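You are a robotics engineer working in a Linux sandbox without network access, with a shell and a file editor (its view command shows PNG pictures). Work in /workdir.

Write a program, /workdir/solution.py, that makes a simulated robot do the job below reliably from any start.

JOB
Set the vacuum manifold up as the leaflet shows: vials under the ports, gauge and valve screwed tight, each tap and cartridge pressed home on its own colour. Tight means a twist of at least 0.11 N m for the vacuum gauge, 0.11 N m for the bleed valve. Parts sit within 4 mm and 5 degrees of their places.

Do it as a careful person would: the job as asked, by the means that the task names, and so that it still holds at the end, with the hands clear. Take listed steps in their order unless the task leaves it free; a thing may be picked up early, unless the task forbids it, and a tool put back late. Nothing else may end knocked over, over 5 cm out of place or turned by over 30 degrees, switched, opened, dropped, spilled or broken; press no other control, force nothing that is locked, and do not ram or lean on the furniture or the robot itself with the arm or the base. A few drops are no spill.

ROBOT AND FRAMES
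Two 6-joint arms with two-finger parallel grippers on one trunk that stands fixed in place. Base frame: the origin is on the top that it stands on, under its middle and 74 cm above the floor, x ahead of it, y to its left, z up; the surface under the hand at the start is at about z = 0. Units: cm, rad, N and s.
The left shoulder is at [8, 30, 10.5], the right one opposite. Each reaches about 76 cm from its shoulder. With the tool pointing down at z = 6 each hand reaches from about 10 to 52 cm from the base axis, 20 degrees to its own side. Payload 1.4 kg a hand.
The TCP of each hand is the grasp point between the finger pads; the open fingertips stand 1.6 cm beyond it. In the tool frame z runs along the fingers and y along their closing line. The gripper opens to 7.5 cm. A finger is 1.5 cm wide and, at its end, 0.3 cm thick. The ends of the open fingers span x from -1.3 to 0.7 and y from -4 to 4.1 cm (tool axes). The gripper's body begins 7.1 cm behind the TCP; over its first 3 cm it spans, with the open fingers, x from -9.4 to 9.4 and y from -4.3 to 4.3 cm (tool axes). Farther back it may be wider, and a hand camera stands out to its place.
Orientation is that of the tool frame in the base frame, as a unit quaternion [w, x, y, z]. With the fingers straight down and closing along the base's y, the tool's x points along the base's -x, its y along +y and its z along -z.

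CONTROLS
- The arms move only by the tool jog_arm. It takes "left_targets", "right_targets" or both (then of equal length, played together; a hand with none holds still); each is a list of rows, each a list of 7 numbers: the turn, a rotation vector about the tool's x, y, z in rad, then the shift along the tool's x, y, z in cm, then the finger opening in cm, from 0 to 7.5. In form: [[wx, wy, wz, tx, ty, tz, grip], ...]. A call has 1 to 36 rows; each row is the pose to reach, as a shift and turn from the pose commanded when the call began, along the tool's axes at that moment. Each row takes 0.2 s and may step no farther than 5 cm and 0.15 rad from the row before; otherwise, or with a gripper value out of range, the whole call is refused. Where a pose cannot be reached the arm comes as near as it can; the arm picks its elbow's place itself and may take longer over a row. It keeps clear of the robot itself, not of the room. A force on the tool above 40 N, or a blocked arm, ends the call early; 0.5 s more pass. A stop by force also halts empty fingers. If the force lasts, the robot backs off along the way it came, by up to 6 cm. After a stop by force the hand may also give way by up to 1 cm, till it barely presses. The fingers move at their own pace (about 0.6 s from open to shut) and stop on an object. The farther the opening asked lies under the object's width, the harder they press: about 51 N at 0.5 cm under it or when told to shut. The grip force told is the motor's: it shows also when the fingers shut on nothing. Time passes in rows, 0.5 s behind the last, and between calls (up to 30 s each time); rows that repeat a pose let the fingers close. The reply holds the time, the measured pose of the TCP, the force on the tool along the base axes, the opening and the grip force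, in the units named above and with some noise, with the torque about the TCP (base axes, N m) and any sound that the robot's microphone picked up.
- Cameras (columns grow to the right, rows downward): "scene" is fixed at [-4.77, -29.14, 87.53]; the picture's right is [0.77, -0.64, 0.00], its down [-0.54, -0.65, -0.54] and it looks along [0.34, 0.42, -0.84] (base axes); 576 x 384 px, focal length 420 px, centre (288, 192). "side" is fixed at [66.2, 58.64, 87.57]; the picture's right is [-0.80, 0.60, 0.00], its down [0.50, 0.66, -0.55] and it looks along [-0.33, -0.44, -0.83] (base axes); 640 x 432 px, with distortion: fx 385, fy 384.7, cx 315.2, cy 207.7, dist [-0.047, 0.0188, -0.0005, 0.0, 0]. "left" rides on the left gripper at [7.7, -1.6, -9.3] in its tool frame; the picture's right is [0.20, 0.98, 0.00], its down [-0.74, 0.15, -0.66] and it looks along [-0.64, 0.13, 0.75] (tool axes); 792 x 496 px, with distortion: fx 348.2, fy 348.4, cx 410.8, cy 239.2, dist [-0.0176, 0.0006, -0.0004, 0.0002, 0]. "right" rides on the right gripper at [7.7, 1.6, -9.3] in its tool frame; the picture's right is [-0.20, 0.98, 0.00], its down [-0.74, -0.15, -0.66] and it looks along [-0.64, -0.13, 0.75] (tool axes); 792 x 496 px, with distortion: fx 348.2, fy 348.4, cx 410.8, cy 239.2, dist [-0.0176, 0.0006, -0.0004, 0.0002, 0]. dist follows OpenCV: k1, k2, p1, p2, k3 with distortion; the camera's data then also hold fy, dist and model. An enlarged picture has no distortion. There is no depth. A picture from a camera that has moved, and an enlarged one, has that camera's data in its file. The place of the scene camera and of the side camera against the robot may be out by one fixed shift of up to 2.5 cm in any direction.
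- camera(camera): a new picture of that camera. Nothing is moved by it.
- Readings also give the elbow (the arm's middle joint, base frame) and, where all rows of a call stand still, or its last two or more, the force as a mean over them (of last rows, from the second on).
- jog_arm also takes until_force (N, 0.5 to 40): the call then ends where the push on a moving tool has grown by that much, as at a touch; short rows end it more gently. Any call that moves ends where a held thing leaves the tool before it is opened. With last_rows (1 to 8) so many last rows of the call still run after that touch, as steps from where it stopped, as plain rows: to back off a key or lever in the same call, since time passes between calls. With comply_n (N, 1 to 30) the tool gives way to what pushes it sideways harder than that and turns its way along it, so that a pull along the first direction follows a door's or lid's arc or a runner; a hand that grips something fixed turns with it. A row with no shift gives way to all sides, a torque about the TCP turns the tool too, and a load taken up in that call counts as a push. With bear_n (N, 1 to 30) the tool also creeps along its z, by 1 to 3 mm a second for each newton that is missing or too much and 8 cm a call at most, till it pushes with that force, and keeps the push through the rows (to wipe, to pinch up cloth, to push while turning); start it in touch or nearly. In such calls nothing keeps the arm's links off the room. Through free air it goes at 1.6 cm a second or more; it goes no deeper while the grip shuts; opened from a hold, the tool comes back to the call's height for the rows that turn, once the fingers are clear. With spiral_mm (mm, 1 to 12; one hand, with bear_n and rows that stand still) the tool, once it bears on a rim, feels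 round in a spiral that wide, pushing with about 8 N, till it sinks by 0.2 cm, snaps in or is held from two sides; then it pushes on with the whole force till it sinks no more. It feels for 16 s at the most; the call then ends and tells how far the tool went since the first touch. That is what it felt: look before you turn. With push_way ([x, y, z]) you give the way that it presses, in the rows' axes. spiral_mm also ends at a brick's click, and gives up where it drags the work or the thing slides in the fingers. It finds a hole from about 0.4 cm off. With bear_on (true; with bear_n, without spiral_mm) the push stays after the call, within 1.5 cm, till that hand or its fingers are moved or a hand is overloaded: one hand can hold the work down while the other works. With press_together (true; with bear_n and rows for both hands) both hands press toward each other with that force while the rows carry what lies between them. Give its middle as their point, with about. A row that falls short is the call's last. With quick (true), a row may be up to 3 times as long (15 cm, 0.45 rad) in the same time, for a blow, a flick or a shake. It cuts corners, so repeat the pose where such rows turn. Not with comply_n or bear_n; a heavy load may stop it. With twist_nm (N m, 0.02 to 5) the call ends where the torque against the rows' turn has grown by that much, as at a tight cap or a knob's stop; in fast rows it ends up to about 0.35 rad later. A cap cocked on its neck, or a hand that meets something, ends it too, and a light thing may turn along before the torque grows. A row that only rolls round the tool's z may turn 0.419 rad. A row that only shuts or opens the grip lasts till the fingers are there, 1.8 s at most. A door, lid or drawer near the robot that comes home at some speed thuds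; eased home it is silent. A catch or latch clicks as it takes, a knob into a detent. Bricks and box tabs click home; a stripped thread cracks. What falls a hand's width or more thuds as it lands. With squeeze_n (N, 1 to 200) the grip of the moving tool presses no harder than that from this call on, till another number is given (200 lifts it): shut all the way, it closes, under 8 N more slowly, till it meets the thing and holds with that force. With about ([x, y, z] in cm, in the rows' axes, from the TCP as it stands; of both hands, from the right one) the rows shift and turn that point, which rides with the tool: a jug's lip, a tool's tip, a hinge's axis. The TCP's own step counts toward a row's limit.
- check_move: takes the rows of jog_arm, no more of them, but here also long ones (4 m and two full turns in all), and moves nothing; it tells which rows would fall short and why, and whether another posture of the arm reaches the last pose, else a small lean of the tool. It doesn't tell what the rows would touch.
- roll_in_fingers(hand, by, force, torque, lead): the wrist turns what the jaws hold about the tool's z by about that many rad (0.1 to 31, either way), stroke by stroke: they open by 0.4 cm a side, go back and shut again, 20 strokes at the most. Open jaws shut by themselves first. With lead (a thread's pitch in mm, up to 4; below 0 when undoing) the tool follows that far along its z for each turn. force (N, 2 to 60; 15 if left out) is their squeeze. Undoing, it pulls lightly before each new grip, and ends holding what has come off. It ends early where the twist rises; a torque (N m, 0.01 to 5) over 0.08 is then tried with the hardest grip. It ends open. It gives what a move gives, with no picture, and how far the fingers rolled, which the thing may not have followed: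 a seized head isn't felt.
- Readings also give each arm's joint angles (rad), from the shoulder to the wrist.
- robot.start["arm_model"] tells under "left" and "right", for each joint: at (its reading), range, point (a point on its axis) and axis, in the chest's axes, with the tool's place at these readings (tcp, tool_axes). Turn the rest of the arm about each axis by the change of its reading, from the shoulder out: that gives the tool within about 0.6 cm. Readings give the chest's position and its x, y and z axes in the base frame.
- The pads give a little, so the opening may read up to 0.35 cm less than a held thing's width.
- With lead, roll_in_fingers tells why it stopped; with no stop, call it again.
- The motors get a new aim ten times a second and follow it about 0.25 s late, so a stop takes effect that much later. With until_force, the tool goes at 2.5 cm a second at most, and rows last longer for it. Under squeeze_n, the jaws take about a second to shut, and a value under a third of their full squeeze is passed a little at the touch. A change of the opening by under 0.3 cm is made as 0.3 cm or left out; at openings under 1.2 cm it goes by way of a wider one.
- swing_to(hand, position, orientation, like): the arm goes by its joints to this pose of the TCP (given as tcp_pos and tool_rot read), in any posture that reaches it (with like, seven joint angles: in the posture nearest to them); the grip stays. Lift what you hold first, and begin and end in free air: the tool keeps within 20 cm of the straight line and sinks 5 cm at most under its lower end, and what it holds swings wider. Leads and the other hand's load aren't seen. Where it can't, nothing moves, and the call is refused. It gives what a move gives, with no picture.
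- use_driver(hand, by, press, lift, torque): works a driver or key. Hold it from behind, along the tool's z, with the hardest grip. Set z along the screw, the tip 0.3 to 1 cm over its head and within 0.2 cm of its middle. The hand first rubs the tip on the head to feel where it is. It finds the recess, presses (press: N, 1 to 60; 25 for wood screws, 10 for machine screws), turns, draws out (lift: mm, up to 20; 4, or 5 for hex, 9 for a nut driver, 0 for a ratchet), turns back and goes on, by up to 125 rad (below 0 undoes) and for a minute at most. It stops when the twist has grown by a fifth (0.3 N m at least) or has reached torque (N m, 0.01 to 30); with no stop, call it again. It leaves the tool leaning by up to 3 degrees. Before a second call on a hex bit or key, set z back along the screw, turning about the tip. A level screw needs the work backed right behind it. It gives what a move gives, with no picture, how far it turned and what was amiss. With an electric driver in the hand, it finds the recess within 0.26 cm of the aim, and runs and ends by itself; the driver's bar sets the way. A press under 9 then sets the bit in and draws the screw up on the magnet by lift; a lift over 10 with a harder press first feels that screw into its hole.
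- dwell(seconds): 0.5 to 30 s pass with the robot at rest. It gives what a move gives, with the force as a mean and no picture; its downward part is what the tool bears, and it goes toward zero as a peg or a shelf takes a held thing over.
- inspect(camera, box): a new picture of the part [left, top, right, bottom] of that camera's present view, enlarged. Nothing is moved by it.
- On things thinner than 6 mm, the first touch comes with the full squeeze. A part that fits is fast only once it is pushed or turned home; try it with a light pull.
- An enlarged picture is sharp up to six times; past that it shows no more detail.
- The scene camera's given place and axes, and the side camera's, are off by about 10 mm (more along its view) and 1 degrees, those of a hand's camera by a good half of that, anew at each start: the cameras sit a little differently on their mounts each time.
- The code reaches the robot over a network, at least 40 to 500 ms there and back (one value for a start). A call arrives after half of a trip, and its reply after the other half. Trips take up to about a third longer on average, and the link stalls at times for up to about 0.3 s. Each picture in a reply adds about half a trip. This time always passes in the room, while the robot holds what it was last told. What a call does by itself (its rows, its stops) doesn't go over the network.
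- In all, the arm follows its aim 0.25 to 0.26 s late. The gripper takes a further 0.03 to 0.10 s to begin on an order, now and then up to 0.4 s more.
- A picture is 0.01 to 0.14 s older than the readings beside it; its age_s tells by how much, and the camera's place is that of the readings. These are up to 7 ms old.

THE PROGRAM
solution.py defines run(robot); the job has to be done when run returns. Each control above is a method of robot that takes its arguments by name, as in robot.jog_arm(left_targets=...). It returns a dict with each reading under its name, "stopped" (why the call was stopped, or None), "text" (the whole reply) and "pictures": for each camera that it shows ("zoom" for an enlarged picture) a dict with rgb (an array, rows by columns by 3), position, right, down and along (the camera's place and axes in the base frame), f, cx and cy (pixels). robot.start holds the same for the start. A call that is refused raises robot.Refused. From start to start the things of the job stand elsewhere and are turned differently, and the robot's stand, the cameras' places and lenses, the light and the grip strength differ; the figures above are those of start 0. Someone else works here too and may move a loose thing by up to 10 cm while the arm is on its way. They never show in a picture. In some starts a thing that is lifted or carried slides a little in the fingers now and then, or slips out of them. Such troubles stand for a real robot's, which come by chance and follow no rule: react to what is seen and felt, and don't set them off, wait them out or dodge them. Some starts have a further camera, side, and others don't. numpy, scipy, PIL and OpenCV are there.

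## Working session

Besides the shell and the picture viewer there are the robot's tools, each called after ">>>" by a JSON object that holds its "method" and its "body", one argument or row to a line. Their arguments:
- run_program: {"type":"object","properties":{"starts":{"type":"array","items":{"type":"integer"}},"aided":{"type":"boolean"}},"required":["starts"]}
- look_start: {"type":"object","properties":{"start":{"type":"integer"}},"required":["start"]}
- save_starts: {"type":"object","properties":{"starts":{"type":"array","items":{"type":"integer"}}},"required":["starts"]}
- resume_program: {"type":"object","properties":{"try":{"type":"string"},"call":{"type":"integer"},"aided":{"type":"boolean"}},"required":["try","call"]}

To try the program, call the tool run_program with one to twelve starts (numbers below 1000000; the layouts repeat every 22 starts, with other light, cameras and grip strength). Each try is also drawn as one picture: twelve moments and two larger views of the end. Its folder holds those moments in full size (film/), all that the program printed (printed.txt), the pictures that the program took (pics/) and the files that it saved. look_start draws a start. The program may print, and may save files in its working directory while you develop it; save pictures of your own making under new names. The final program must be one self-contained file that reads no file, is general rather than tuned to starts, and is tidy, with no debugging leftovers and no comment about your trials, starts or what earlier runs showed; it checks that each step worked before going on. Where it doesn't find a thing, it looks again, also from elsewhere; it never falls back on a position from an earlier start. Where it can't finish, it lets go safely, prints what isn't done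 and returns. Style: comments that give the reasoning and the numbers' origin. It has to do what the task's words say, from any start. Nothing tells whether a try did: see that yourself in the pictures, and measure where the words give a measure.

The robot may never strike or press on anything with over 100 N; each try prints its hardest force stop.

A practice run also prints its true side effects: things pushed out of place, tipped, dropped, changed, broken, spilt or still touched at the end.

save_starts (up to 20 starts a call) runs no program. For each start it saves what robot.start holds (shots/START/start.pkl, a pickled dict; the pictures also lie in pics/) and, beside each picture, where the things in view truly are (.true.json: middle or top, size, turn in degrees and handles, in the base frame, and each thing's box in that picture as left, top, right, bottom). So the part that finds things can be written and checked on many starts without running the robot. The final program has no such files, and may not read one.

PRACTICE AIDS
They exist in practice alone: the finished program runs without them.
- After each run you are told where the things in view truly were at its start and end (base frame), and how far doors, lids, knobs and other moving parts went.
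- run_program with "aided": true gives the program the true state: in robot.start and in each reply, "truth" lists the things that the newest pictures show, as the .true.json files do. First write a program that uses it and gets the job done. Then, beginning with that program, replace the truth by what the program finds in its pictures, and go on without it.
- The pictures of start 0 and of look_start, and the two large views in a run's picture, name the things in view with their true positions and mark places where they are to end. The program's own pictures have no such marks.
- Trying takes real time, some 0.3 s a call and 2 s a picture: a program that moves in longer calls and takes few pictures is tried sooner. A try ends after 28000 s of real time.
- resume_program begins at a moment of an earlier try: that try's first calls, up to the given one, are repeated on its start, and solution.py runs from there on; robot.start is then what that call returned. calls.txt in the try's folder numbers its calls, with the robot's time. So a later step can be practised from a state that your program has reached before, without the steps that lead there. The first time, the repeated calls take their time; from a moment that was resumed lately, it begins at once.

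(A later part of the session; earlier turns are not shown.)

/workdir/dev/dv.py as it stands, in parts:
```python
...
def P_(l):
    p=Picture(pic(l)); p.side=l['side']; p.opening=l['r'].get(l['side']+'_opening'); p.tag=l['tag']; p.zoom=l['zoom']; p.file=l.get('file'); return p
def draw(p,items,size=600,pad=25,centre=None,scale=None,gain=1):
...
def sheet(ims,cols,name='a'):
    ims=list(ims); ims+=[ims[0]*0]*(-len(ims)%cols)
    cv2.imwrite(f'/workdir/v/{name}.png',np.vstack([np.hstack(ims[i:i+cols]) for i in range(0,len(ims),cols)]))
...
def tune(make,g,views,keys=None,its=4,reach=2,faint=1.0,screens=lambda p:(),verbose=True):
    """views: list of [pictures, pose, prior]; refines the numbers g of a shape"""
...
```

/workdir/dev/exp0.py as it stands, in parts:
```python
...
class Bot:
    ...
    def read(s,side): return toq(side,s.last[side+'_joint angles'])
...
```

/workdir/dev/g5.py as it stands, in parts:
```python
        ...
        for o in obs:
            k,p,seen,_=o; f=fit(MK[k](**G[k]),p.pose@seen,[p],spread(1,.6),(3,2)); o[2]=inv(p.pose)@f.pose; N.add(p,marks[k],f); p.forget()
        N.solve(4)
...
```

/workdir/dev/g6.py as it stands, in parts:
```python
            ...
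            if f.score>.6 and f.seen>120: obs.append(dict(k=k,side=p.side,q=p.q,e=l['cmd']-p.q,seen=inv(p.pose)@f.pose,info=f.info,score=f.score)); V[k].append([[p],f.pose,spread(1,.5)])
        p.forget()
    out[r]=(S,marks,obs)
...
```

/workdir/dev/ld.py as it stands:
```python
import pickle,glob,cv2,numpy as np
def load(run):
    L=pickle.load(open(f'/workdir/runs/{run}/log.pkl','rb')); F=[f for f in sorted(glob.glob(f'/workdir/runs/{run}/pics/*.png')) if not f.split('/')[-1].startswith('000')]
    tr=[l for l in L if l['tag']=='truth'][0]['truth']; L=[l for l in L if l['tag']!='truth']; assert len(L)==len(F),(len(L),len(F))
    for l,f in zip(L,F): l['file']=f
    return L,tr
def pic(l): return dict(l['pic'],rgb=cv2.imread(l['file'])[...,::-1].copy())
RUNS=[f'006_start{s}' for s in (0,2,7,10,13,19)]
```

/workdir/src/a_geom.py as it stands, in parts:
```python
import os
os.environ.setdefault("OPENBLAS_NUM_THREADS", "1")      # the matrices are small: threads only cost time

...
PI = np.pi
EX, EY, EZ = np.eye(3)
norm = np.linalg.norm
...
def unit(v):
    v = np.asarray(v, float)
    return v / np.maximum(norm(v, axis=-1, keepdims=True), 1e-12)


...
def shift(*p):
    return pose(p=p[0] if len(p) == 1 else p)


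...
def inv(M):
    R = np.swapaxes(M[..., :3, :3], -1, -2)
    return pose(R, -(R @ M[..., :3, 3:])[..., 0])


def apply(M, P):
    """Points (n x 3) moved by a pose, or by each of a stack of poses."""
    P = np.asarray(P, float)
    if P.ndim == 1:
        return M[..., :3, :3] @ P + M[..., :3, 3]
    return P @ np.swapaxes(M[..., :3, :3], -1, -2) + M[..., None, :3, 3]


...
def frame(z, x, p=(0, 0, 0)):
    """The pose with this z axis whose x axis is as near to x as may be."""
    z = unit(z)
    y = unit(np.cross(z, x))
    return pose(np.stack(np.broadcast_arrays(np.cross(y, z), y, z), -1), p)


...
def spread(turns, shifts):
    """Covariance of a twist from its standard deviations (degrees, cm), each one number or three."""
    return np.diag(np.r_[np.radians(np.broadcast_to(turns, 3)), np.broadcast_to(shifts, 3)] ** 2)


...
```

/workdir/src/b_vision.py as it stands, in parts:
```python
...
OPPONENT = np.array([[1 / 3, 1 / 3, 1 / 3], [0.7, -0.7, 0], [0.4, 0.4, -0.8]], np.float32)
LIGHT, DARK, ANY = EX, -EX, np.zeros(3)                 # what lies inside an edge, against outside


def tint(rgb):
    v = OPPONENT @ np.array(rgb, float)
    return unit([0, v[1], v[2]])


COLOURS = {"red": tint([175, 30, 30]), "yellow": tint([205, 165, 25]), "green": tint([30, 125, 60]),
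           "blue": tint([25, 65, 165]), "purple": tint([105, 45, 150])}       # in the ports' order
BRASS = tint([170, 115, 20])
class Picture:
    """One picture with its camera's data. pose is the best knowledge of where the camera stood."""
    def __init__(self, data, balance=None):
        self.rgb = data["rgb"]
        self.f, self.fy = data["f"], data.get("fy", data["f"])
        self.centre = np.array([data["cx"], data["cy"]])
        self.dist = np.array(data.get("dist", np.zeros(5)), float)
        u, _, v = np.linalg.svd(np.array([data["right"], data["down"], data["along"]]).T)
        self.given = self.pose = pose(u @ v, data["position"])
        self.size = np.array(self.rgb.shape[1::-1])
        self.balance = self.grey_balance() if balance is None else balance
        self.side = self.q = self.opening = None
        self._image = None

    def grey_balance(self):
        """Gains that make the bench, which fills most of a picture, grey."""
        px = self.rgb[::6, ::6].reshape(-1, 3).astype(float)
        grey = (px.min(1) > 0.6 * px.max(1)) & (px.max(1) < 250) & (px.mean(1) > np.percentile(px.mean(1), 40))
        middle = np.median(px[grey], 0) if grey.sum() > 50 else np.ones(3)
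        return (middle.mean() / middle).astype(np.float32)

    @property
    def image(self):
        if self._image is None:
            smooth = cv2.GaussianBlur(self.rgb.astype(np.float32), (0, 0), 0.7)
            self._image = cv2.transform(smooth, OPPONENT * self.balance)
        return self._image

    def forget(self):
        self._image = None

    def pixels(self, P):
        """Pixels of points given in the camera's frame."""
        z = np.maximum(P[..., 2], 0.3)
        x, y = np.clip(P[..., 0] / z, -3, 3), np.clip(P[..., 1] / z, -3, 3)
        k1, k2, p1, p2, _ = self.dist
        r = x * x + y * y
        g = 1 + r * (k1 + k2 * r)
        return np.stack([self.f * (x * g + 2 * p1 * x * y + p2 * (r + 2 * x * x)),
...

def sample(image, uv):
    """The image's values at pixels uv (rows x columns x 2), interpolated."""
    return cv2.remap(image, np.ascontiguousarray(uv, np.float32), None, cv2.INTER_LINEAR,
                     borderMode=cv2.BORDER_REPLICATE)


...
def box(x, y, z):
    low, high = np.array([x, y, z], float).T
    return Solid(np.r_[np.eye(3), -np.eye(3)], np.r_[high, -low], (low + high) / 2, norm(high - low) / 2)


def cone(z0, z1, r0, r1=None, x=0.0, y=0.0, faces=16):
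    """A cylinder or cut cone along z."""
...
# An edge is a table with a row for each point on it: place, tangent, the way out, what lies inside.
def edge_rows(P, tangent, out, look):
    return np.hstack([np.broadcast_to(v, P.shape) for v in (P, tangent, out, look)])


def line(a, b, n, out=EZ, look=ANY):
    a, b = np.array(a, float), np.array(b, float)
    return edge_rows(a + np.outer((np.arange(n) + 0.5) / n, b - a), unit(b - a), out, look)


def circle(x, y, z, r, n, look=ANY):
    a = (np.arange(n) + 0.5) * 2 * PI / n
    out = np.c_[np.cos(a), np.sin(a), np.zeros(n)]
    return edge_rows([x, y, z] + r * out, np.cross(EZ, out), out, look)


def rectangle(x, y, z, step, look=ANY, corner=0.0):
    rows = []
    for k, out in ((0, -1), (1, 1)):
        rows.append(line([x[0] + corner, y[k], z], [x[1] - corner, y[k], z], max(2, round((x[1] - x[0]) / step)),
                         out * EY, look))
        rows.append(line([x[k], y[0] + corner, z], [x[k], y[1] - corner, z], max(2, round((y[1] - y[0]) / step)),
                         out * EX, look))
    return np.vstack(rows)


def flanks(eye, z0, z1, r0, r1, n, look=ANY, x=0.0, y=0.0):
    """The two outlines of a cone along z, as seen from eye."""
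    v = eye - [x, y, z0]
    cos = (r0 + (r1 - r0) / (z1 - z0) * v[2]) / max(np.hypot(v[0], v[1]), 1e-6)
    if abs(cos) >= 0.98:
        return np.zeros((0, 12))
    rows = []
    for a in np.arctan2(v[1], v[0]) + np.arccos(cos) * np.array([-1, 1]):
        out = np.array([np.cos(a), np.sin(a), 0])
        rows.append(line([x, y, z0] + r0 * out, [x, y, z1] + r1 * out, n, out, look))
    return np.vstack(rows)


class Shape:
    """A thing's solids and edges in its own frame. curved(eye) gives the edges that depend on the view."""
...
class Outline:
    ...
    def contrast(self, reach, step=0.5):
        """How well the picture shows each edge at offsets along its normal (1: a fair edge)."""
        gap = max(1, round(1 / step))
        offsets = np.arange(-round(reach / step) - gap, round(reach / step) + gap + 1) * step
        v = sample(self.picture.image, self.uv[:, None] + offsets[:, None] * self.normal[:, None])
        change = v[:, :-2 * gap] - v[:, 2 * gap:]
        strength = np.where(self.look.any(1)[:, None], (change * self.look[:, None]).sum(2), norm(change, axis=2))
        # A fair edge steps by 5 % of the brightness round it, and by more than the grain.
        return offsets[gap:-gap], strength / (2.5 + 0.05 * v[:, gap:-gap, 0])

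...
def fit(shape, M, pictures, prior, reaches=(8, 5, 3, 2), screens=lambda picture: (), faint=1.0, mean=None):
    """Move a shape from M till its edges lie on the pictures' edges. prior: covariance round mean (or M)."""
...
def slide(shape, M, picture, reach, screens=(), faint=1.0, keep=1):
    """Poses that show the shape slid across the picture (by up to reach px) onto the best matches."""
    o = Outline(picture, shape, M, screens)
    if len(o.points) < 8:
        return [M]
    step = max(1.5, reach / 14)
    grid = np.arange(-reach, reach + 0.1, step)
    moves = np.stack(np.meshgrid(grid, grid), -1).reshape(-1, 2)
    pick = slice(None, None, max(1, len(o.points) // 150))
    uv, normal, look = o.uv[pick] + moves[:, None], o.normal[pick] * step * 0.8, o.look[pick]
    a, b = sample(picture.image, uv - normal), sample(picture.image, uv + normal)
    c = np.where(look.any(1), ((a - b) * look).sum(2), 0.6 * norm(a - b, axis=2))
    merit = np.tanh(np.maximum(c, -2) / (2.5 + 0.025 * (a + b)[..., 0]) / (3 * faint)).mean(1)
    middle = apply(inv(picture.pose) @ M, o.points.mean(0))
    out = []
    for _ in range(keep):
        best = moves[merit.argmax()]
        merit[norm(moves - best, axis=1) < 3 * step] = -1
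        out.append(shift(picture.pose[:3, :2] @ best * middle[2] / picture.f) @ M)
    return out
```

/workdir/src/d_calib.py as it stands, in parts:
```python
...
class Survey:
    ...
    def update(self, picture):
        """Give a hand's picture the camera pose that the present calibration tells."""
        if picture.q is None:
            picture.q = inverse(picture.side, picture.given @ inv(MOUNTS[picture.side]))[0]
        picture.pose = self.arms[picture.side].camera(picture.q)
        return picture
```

View /workdir/v/a.png

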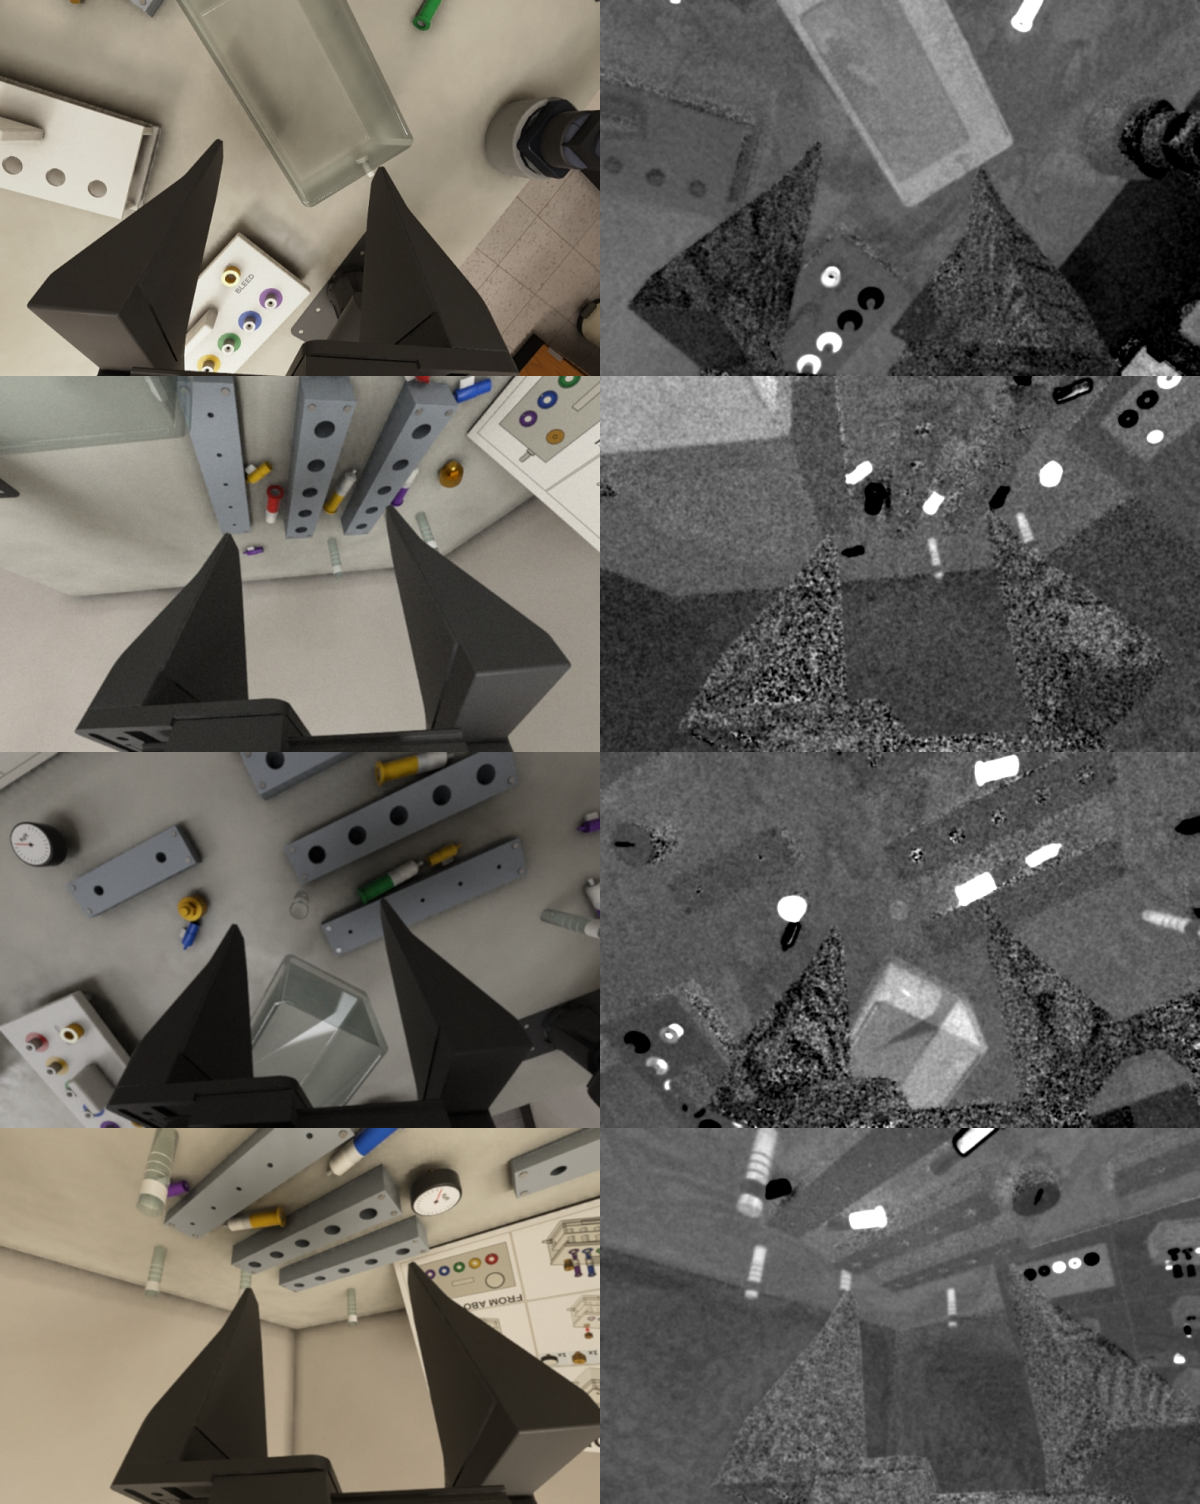

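```bash
cd /workdir; python3 - <<'E'
s=open('src/b_vision.py').read()
s=s.replace('''LIGHT, DARK, ANY = EX, -EX, np.zeros(3)                 # what lies inside an edge, against outside
''','''# What lies inside an edge, against outside. The fourth channel is the faint green of glass.
LIGHT, DARK, GLASS, ANY = np.eye(4)[0], -np.eye(4)[0], np.eye(4)[3], np.zeros(4)
''')
s=s.replace("return unit([0, v[1], v[2]])","return unit([0, v[1], v[2], 0])")
s=s.replace('''    @property
    def image(self):
        if self._image is None:
            smooth = cv2.GaussianBlur(self.rgb.astype(np.float32), (0, 0), 0.7)
            self._image = cv2.transform(smooth, OPPONENT * self.balance)
        return self._image

    def forget(self):
        self._image = None
''','''    @property
    def image(self):
        return channels(self)
''').replace("        self._image = None\n","")
s=s.replace('''def sample(image, uv):''','''@functools.lru_cache(maxsize=6)
def channels(picture):
    smooth = cv2.GaussianBlur(picture.rgb.astype(np.float32), (0, 0), 0.7)
    # Glass is about 4 % greener than what lies behind it. The logarithm makes that the same in the shade.
    logs = cv2.log(cv2.transform(cv2.GaussianBlur(smooth, (0, 0), 1.1), np.c_[np.diag(picture.balance), [8] * 3]))
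    green = np.clip(cv2.transform(logs, np.float32([[-0.6, 1, -0.4]])), -0.05, 0.12) * 700
    return cv2.merge([cv2.transform(smooth, OPPONENT * picture.balance), green])


def sample(image, uv):''')
s=s.replace("np.broadcast_to(v, P.shape) for v in (P, tangent, out, look)","np.broadcast_to(v, (len(P), np.shape(v)[-1])) for v in (P, tangent, out, look)").replace("np.zeros((0, 12))","NO_EDGES")
s=s.replace("def edge_rows(","NO_EDGES = np.zeros((0, 13))\n\n\ndef edge_rows(")
s=s.replace("(change * self.look[:, None]).sum(2), norm(change, axis=2))","(change * self.look[:, None]).sum(2),\n                            norm(change[..., :3], axis=2))").replace("0.6 * norm(a - b, axis=2))","0.6 * norm((a - b)[..., :3], axis=2))")
i=s.index("def rectangle("); j=s.index("def flanks(")
s=s[:i]+'''def rectangle(x, y, z, nx, ny, look=ANY, corner=0.3):
    """A level rectangle, without its corners, which are rounded."""
    return np.vstack([line([x[0] + corner, y[k], z], [x[1] - corner, y[k], z], nx, (2 * k - 1) * EY, look)
                      for k in (0, 1)] +
                     [line([x[k], y[0] + corner, z], [x[k], y[1] - corner, z], ny, (2 * k - 1) * EX, look)
                      for k in (0, 1)])


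'''+s[j:]
open('src/b_vision.py','w').write(s)
s=open('src/a_geom.py').read()
s=s.replace("import os\n","import functools\nimport os\n",1)
open('src/a_geom.py','w').write(s)
E
cat > src/c_shapes.py <<'E'
from b_vision import *  #dev


# ======================================================================================
# The things of the kit. Sizes are measured in calibrated hand pictures, to about 0.03 cm.
# Each frame has z = 0 at the thing's foot and z up as it is to stand in the end.
# ======================================================================================

def span(half, middle=0.0):
    return middle - half, middle + half


def turned_edges(eye, profile, looks, step):
    """The outline of a turned part. profile: (radius, z) from foot to top; looks: one for each stretch."""
    rows, profile = [], np.array(profile, float)
    normals = unit(np.diff(profile, axis=0)[:, ::-1] * [1, -1])
    for k, look in enumerate(looks):
        (r0, z0), (r1, z1) = profile[k:k + 2]
        if z1 - z0 > 0.25:
            rows.append(flanks(eye, z0, z1, r0, r1, max(3, round((z1 - z0) / step)), look))
        if k and normals[k - 1, 0] * normals[k, 1] - normals[k - 1, 1] * normals[k, 0] > 0.2:
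            # A rim is an outline where one of its two faces is turned to the eye and the other is not.
            rim = circle(0, 0, z0, r0, max(12, round(2 * PI * r0 / step)), look)
            faces = [rim[:, 6:9] * n[0] + EZ * n[1] for n in normals[k - 1:k + 1]]
            a, b = ((f * unit(eye - rim[:, :3])).sum(1) for f in faces)
            rim[:, 6:9] = unit(faces[0] + faces[1])
            rows.append(rim[a * b < 0])
    return np.vstack(rows)


def turned(profile, looks, marks=(), extra=(), step=0.2):
    """A round part. marks: (z, radius, look above it) of lines painted round it."""
    solids = [cone(z0, z1, r0, r1) for (r0, z0), (r1, z1) in zip(profile, profile[1:]) if z1 > z0]
    rings = [circle(0, 0, z, r, 24, look) for z, r, look in marks]
    for ring in rings:
        ring[:, 6:9] = -EZ
    return Shape(solids, [*rings, *extra], lambda eye: turned_edges(eye, profile, looks, step))


def tap_shape(colour, tip=0.7, r_tip=0.14, r_root=0.18, r=0.6, step=2.4, r_top=0.55, top=3.6):
    profile = [(0, 0), (r_tip, 0), (r_root, tip), (r - 0.05, tip), (r, tip + 0.08), (r, step), (r_top, step),
               (r_top, top), (0, top)]
    return turned(profile, [colour] * 8, step=0.15)


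def cartridge_shape(colour, tip=0.7, r_tip=0.14, r_root=0.18, neck=0.4, shoulder=1.0, r=0.74, paint=3.7,
                    flange=7.2, r_flange=0.95, top=7.4):
    profile = [(0, 0), (r_tip, 0), (r_root, tip), (neck, tip), (r, shoulder), (r, paint), (r, flange),
               (r_flange, flange), (r_flange, top), (0, top)]
    return turned(profile, [ANY] * 5 + [colour] * 4, [(paint, r, colour)])


def vial_shape(r=0.79, foot=0.3, r_foot=0.6, low=5.3, high=6.5, top=7.5):
    profile = [(0, 0), (r_foot, 0), (r, foot), (r, low), (r, high), (r, top), (0, top)]
    return turned(profile, [GLASS, GLASS, GLASS, ANY, GLASS, GLASS], [(low, r, -GLASS), (high, r, GLASS)], step=0.15)


def valve_shape(r_stem=0.45, stem=0.6, r_hex=0.78, knob=1.5, r=1.3, top=3.2):
    profile = [(0, 0), (r_stem, 0), (r_stem, stem), (r_hex, stem), (r_hex, knob), (r, knob), (r, top), (0, top)]
    return turned(profile, [BRASS] * 7, extra=[circle(0, 0, top, 0.27, 12, DARK)])


def gauge_shape(r_stem=0.45, stem=0.6, r_hex=0.78, back=1.5, r_back=1.6, low=1.7, r=2.1, high=3.4, r_top=1.95,
                top=3.55, dial=1.8):
    profile = [(0, 0), (r_stem, 0), (r_stem, stem), (r_hex, stem), (r_hex, back), (r_back, back), (r, low), (r, high),
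               (r_top, top), (0, top)]
    return turned(profile, [BRASS] * 4 + [DARK] * 5, extra=[circle(0, 0, top, dial, 40, LIGHT)], step=0.25)


def handle(x, y, z):
    """The flat grip of the rack or the cover: its solid and its edges."""
    posts = [line([a, b, z[0] + 0.3], [a, b, z[1] - 0.3], 4, unit([a, b - np.mean(y), 0])) for a in x for b in y]
    return box(x, y, z), np.vstack([rectangle(x, y, z[1], 8, 2), *posts])


PORTS = [np.array([3.8 * k, -2.42]) for k in range(-2, 3)]     # in the cover, and the holes under them in the rack
BOSSES = {"gauge": np.array([-7.2, 3.18]), "valve": np.array([7.2, 3.18])}
COVER_UNDER, COVER_TOP, PORT_TOP, BOSS_TOP = 2.0, 3.2, 4.05, 4.1
RACK_FLOOR, RACK_TOP = 0.25, 4.6


def cover_shape():
    x, y = span(11.22), span(5.72)
    grip, edges = handle(span(2.48), span(0.55, 1.8), (COVER_TOP, 6.15))
    solids = [box(x, y, (COVER_UNDER, COVER_TOP)), grip]
    edges = [edges, rectangle(x, y, COVER_TOP, 26, 13), rectangle(x, y, COVER_UNDER, 16, 8)]
    for port, colour in zip(PORTS, COLOURS.values()):
        solids.append(cone(COVER_TOP, PORT_TOP, 0.7, x=port[0], y=port[1]))
        edges += [circle(*port, COVER_TOP, 1.36, 28, colour), circle(*port, PORT_TOP, 0.17, 8, DARK),
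                  circle(*port, PORT_TOP, 0.71, 12, LIGHT)]
    for boss in BOSSES.values():
        solids.append(cone(COVER_TOP, BOSS_TOP, 1, x=boss[0], y=boss[1]))
        edges += [circle(*boss, BOSS_TOP, 0.99, 20), circle(*boss, COVER_TOP, 0.99, 20, BRASS),
                  circle(*boss, BOSS_TOP, 0.575, 12, DARK)]
    return Shape(solids, edges)


def rack_shape():
    x, y = span(10.36), span(4.87)
    grip, edges = handle(span(2.02), span(0.55, 1.28), (RACK_TOP, 8.77))
    edges = [edges, rectangle(x, y, RACK_TOP, 26, 13), rectangle(x, y, 1.25, 12, 6, LIGHT),
             rectangle(x, y, RACK_FLOOR, 12, 6, LIGHT)] + [circle(*hole, RACK_TOP, 0.82, 20, DARK) for hole in PORTS]
    return Shape([box(x, y, (z - 0.2, z)) for z in (RACK_TOP, 1.25, RACK_FLOOR)] + [grip], edges)


def tank_shape(a=11.25, b=5.75, top=10.0, wall=0.7, floor=0.7, round_=0.6, label=5.5, label_z=2.0, label_h=0.8,
               barb_z=4.0, barb_y=0.0, collar=0.8, collar_x=0.4, barb=0.38):
    def outline(eye):
        # Of the glass only the outline is sure: there the green ends, whatever lies behind.
        rows = []
        for k, (half, other) in enumerate(((a, b), (b, a))):
            for s in (-1, 1):
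                out, along = s * np.eye(3)[k], np.eye(3)[1 - k] * (other - 1)
                for z, up in ((top - 0.05, 1), (0.05, -1)):
                    if (eye @ out > half) != ((eye[2] - z) * up > 0):
                        middle = out * (half - 0.05) + z * EZ
                        rows.append(line(middle - along, middle + along, 60 if k else 30, out + up * EZ, GLASS))
        for s, t in ((1, 1), (1, -1), (-1, 1), (-1, -1)):
            sides = flanks(eye, 0.7, top - 0.7, round_, round_, 24, GLASS, s * (a - round_), t * (b - round_))
            rows.append(sides[(sides[:, 6] * s > 0) & (sides[:, 7] * t > 0)])
        to_barb = frame(EX, EZ, [a, barb_y, barb_z])
        hose = turned_edges(apply(inv(to_barb), eye), [(0, 0), (collar, 0), (collar, collar_x), (barb, collar_x),
                                                       (barb, 2.4), (0, 2.4)], [ANY] * 5, 0.25)
        return np.vstack(rows + [moved_edges(to_barb, hose)])

    plate = moved_edges(frame(-EY, EX, [0, -b, label_z]), rectangle(span(label), span(label_h), 0, 24, 5, corner=0.1))
    return Shape([], [plate], outline)


# The grey holder blocks are screwed to the bench: x, y, half length, height, holes' pitch, radius and number.
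HOLDERS = [(0, 0, 11.01, 3.0, 4.2, 0.805, 5), (9, 0, 11.01, 3.0, 4.2, 0.765, 5),
           (-9, 0, 11.01, 1.5, 4.2, 0.165, 5), (6.5, 27.02, 7.01, 1.5, 8.0, 0.5, 2)]
HOLDER_HOLES = np.array([[x, y + pitch * (k - (n - 1) / 2), height, r]
                         for x, y, _, height, pitch, r, n in HOLDERS for k in range(n)])


def holders_shape():
    solids, edges = [], [circle(*hole, 20 if hole[3] > 0.4 else 8, DARK) for hole in HOLDER_HOLES]
    for x, y, half, height, *_ in HOLDERS:
        solids.append(box(span(2.01, x), span(half, y), (0, height)))
        edges += [rectangle(span(2.01, x), span(half, y), height, 4, 14),
                  rectangle(span(2.01, x), span(half, y), 0, 3, 8, DARK)]
    return Shape(solids, edges)


# The hand, in the tool's frame. Its tips touch the bench 1.27 cm beyond the TCP that is read.
TIP = 1.27


def fingers_shape(opening):
    """The fingers' outline as the hand's own camera sees it when they are open."""
    edges = []
    for s in (-1, 1):
        pad = np.array([[-0.54, 0, 1.07], [-1.31, -0.02, 0.12], [-2.46, 0.04, -1.13], [-3.66, 0.12, -2.53],
                        [-4.86, 0.23, -3.63]])
        back = np.array([[0.74, 0.24, 0.97], [0.74, 0.47, -0.33], [0.74, 0.69, -1.53], [0.74, 1.665, -3.83],
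                         [0.74, 2.42, -5.63]])
        end = np.array([[0.44, 0, TIP], [-0.16, 0, TIP], [0.64, 0.08, TIP], [0.64, 0.2, TIP]])
        pad, back, end = ((P + [0, opening / 2, 0]) * [1, s, 1] for P in (pad, back, end))
        edges += [line(a, b, 7, -s * EY, DARK) for a, b in zip(pad, pad[1:])]
        edges += [line(a, b, 7, s * EY, DARK) for a, b in zip(back, back[1:])]
        edges += [line(*end[:2], 5, -s * EY, DARK), line(*end[2:], 6, EZ, DARK)]
    return Shape([], edges)
E
python3 - <<'E'
s=open('/workdir/src/b_vision.py').read()
s=s.replace('''def line(a, b, n''','''def moved_edges(M, rows):
    return np.hstack([apply(M, rows[:, :3]), rows[:, 3:6] @ M[:3, :3].T, rows[:, 6:9] @ M[:3, :3].T, rows[:, 9:]])


def line(a, b, n''')
open('/workdir/src/b_vision.py','w').write(s)
E
cd dev; sed -i 's/; p.forget()//; s/p.forget()/pass/' g*.py
cat > p1.py <<'E'
from dv import *
import inspect
SS=pickle.load(open('S4.pkl','rb'))
def defaults(f): return {k:v.default for k,v in inspect.signature(f).parameters.items() if v.default is not inspect._empty}
def pics(run,tag,zoom=True):
    L,tr=load(run); S=SS['006'+run[3:]][0]; return [S.update(P_(l)) for l in L if l['tag']==tag and l['zoom']==zoom],tr
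def coarse(p,k=4):
    q=Picture(dict(rgb=cv2.resize(p.rgb,None,fx=1/k,fy=1/k,interpolation=cv2.INTER_AREA),f=p.f/k,fy=p.fy/k,cx=(p.centre[0]+.5)/k-.5,cy=(p.centre[1]+.5)/k-.5,dist=p.dist,right=EX,down=EY,along=EZ,position=[0,0,0]),p.balance); q.pose=p.pose; return q
def locate(sh,ps,P,mid,axes):
    cs=[coarse(p) for p in ps]; best=None
    for a in axes:
        M=frame(a,[.3,.5,.1],P)@shift(0,0,-mid); M=slide(sh,M,cs[0],14)[0]
        f=fit(sh,M,cs,spread(15,.8),(10,8,6,4,3,2))
        if best is None or f.score>best.score: best=f
    return best.pose
def each(sh,ps,M):
    out=[]
    for p in ps:
        f=fit(sh,slide(sh,M,p,20)[0],[p],spread(1,.15),(10,6,4,3),mean=M)
        if f.score>.35: out.append([[p],f.pose,spread(.7,.12),M])
    return out
LY=[[np.cos(a),np.sin(a),0] for a in np.arange(12)*PI/6]
if __name__=='__main__':
    ims=[]
    for name,mk,items,mid in(('valve',valve_shape,[('007_start0',(43.3,31.7,1.3)),('007_start7',(50.5,19.5,1.3)),('007_start10',(32.3,38.2,1.3))],2),('gauge',gauge_shape,[('007_start7',(60.6,-23.5,2.5)),('007_start10',(47,39,2.5))],2.5),('cart',lambda **g:cartridge_shape(COLOURS['red'],**g),[('007_start0',(37.7,15.6,.9)),('007_start10',(36.5,26,.9))],3.7)):
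        g=defaults(cartridge_shape if name=='cart' else mk); V=[]
        for run,P in items:
            ps,tr=pics(run,name); M=locate(mk(**g),ps,P,mid,[EZ] if name=='gauge' else LY); print(name,run,M[:3,2],M[:3,3]); V+=each(mk(**g),ps,M)
        K=[k for k in g if k!='top' or name!='cart']
        g=tune(mk,g,V,K,3,8,verbose=False); g=tune(mk,g,V,K,3,4); ims+=[draw(v[0][0],[(mk(**g),v[1])],400) for v in V[::len(V)//4+1]][:4]
    sheet(ims,4)
E
rm -f ../v/*.png; time python3 p1.py
```

```text
valve 007_start0 [ 0.205 -0.979  0.017] [43.114 33.633  1.072]
valve 007_start7 [ 0.823 -0.568 -0.031] [48.699 21.127  1.361]
valve 007_start10 [ 0.82   0.571 -0.038] [30.527 37.225  1.262]
score [0.565 0.714 0.751] {'r_stem': (0.414, 0.003), 'stem': (0.606, 0.005), 'r_hex': (0.779, 0.003), 'knob': (1.499, 0.005), 'r': (1.322, 0.002), 'top': (3.171, 0.005)}
gauge 007_start7 [-0.056 -0.01   0.998] [ 59.555 -23.025  -0.028]
gauge 007_start10 [-0.049 -0.042  0.998] [46.397 38.851 -0.356]
score [0.515 0.72  0.906] {'r_stem': (0.387, 0.009), 'stem': (0.565, 0.023), 'r_hex': (0.691, 0.012), 'back': (1.701, 3.162), 'r_back': (1.6, 3.162), 'low': (1.891, 0.019), 'r': (2.087, 0.002), 'high': (3.311, 0.018), 'r_top': (1.842, 0.01), 'top': (3.548, 0.019), 'dial': (1.83, 0.003)}
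cart 007_start0 [-0.984 -0.165  0.072] [41.946 15.626  0.414]
cart 007_start10 [-0.968 -0.249  0.023] [40.166 27.062  0.547]
score [0.839 0.883 0.918] {'tip': (0.7, 3.162), 'r_tip': (0.177, 0.007), 'r_root': (0.211, 0.009), 'neck': (0.455, 0.013), 'shoulder': (1.066, 0.009), 'r': (0.796, 0.001), 'paint': (3.792, 0.004), 'flange': (7.219, 0.005), 'r_flange': (1.045, 0.004)}
real	0m8.253s
user	0m7.962s
sys	0m0.159s
```

View /workdir/v/a.png

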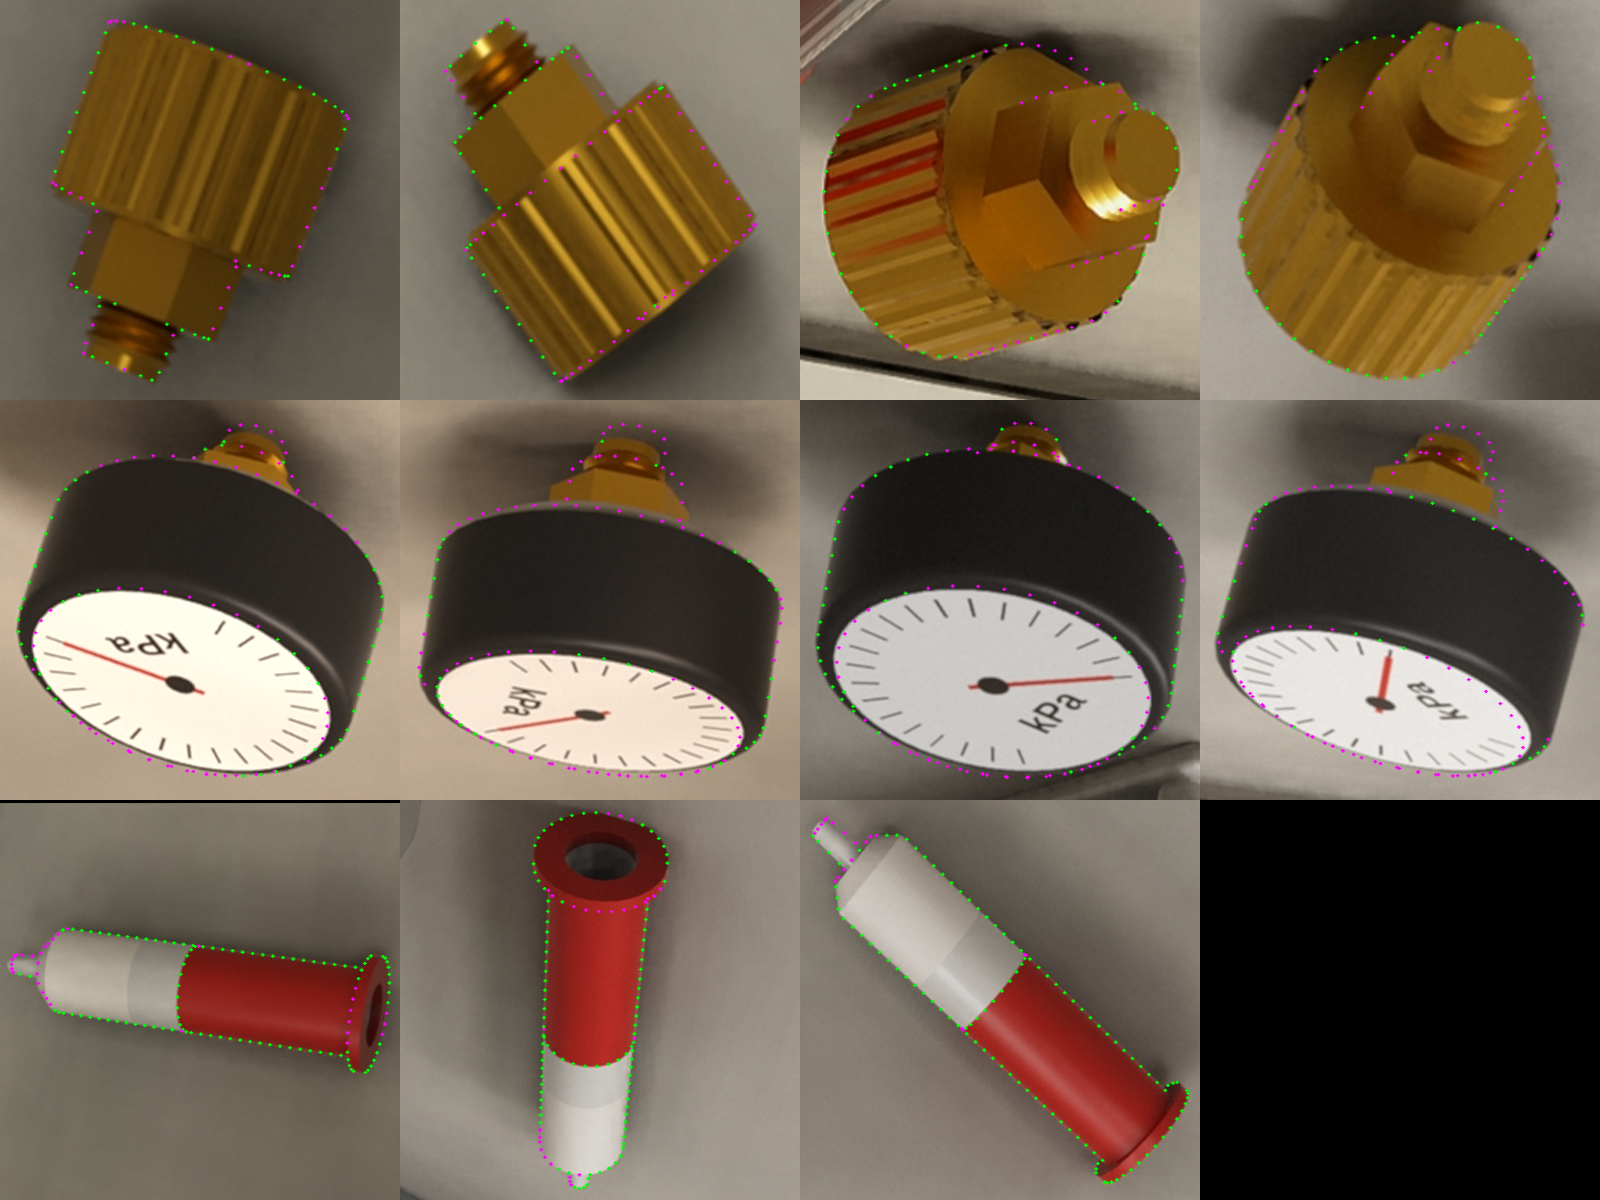

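```bash
cd /workdir; ls; ls src dev runs; wc -l src/* dev/*.py
```

```text
dev
dump.py
dump2.py
pics
runs
shots
solution.py
src
start0
tools_montage.py
v
dev:
S1.pkl
S2.pkl
S3.pkl
S4.pkl
V.pkl
V2.pkl
__pycache__
dv.py
e1.py
exp0.py
g1.py
g2.py
g3.py
g4.py
g5.py
g6.py
g7.py
g8.py
h1.py
h2.py
k1.py
kin0.py
ld.py
m1.py
m2.py
m3.py
m4.py
m5.py
m6.py
o1.py
p1.py
t1.py
vis0.py

runs:
003_start2
004_start0
004_start1
004_start2
004_start3
005_start1
005_start23
005_start45
006_start0
006_start10
006_start13
006_start19
006_start2
006_start7
007_start0
007_start10
007_start19
007_start2
007_start7

src:
__pycache__
a_geom.py
b_vision.py
c_shapes.py
d_calib.py
      0 src/__pycache__
    179 src/a_geom.py
    312 src/b_vision.py
    163 src/c_shapes.py
    165 src/d_calib.py
     52 dev/dv.py
     13 dev/e1.py
     69 dev/exp0.py
     24 dev/g1.py
     58 dev/g2.py
     27 dev/g3.py
     21 dev/g4.py
     66 dev/g5.py
     18 dev/g6.py
     22 dev/g7.py
     11 dev/g8.py
      7 dev/h1.py
     23 dev/h2.py
     20 dev/k1.py
     52 dev/kin0.py
      8 dev/ld.py
      7 dev/m1.py
     80 dev/m2.py
     13 dev/m3.py
     57 dev/m4.py
     36 dev/m5.py
     13 dev/m6.py
     16 dev/o1.py
     31 dev/p1.py
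      7 dev/t1.py
     24 dev/vis0.py
   1594 totalwc: src/__pycache__: Is a directory
```

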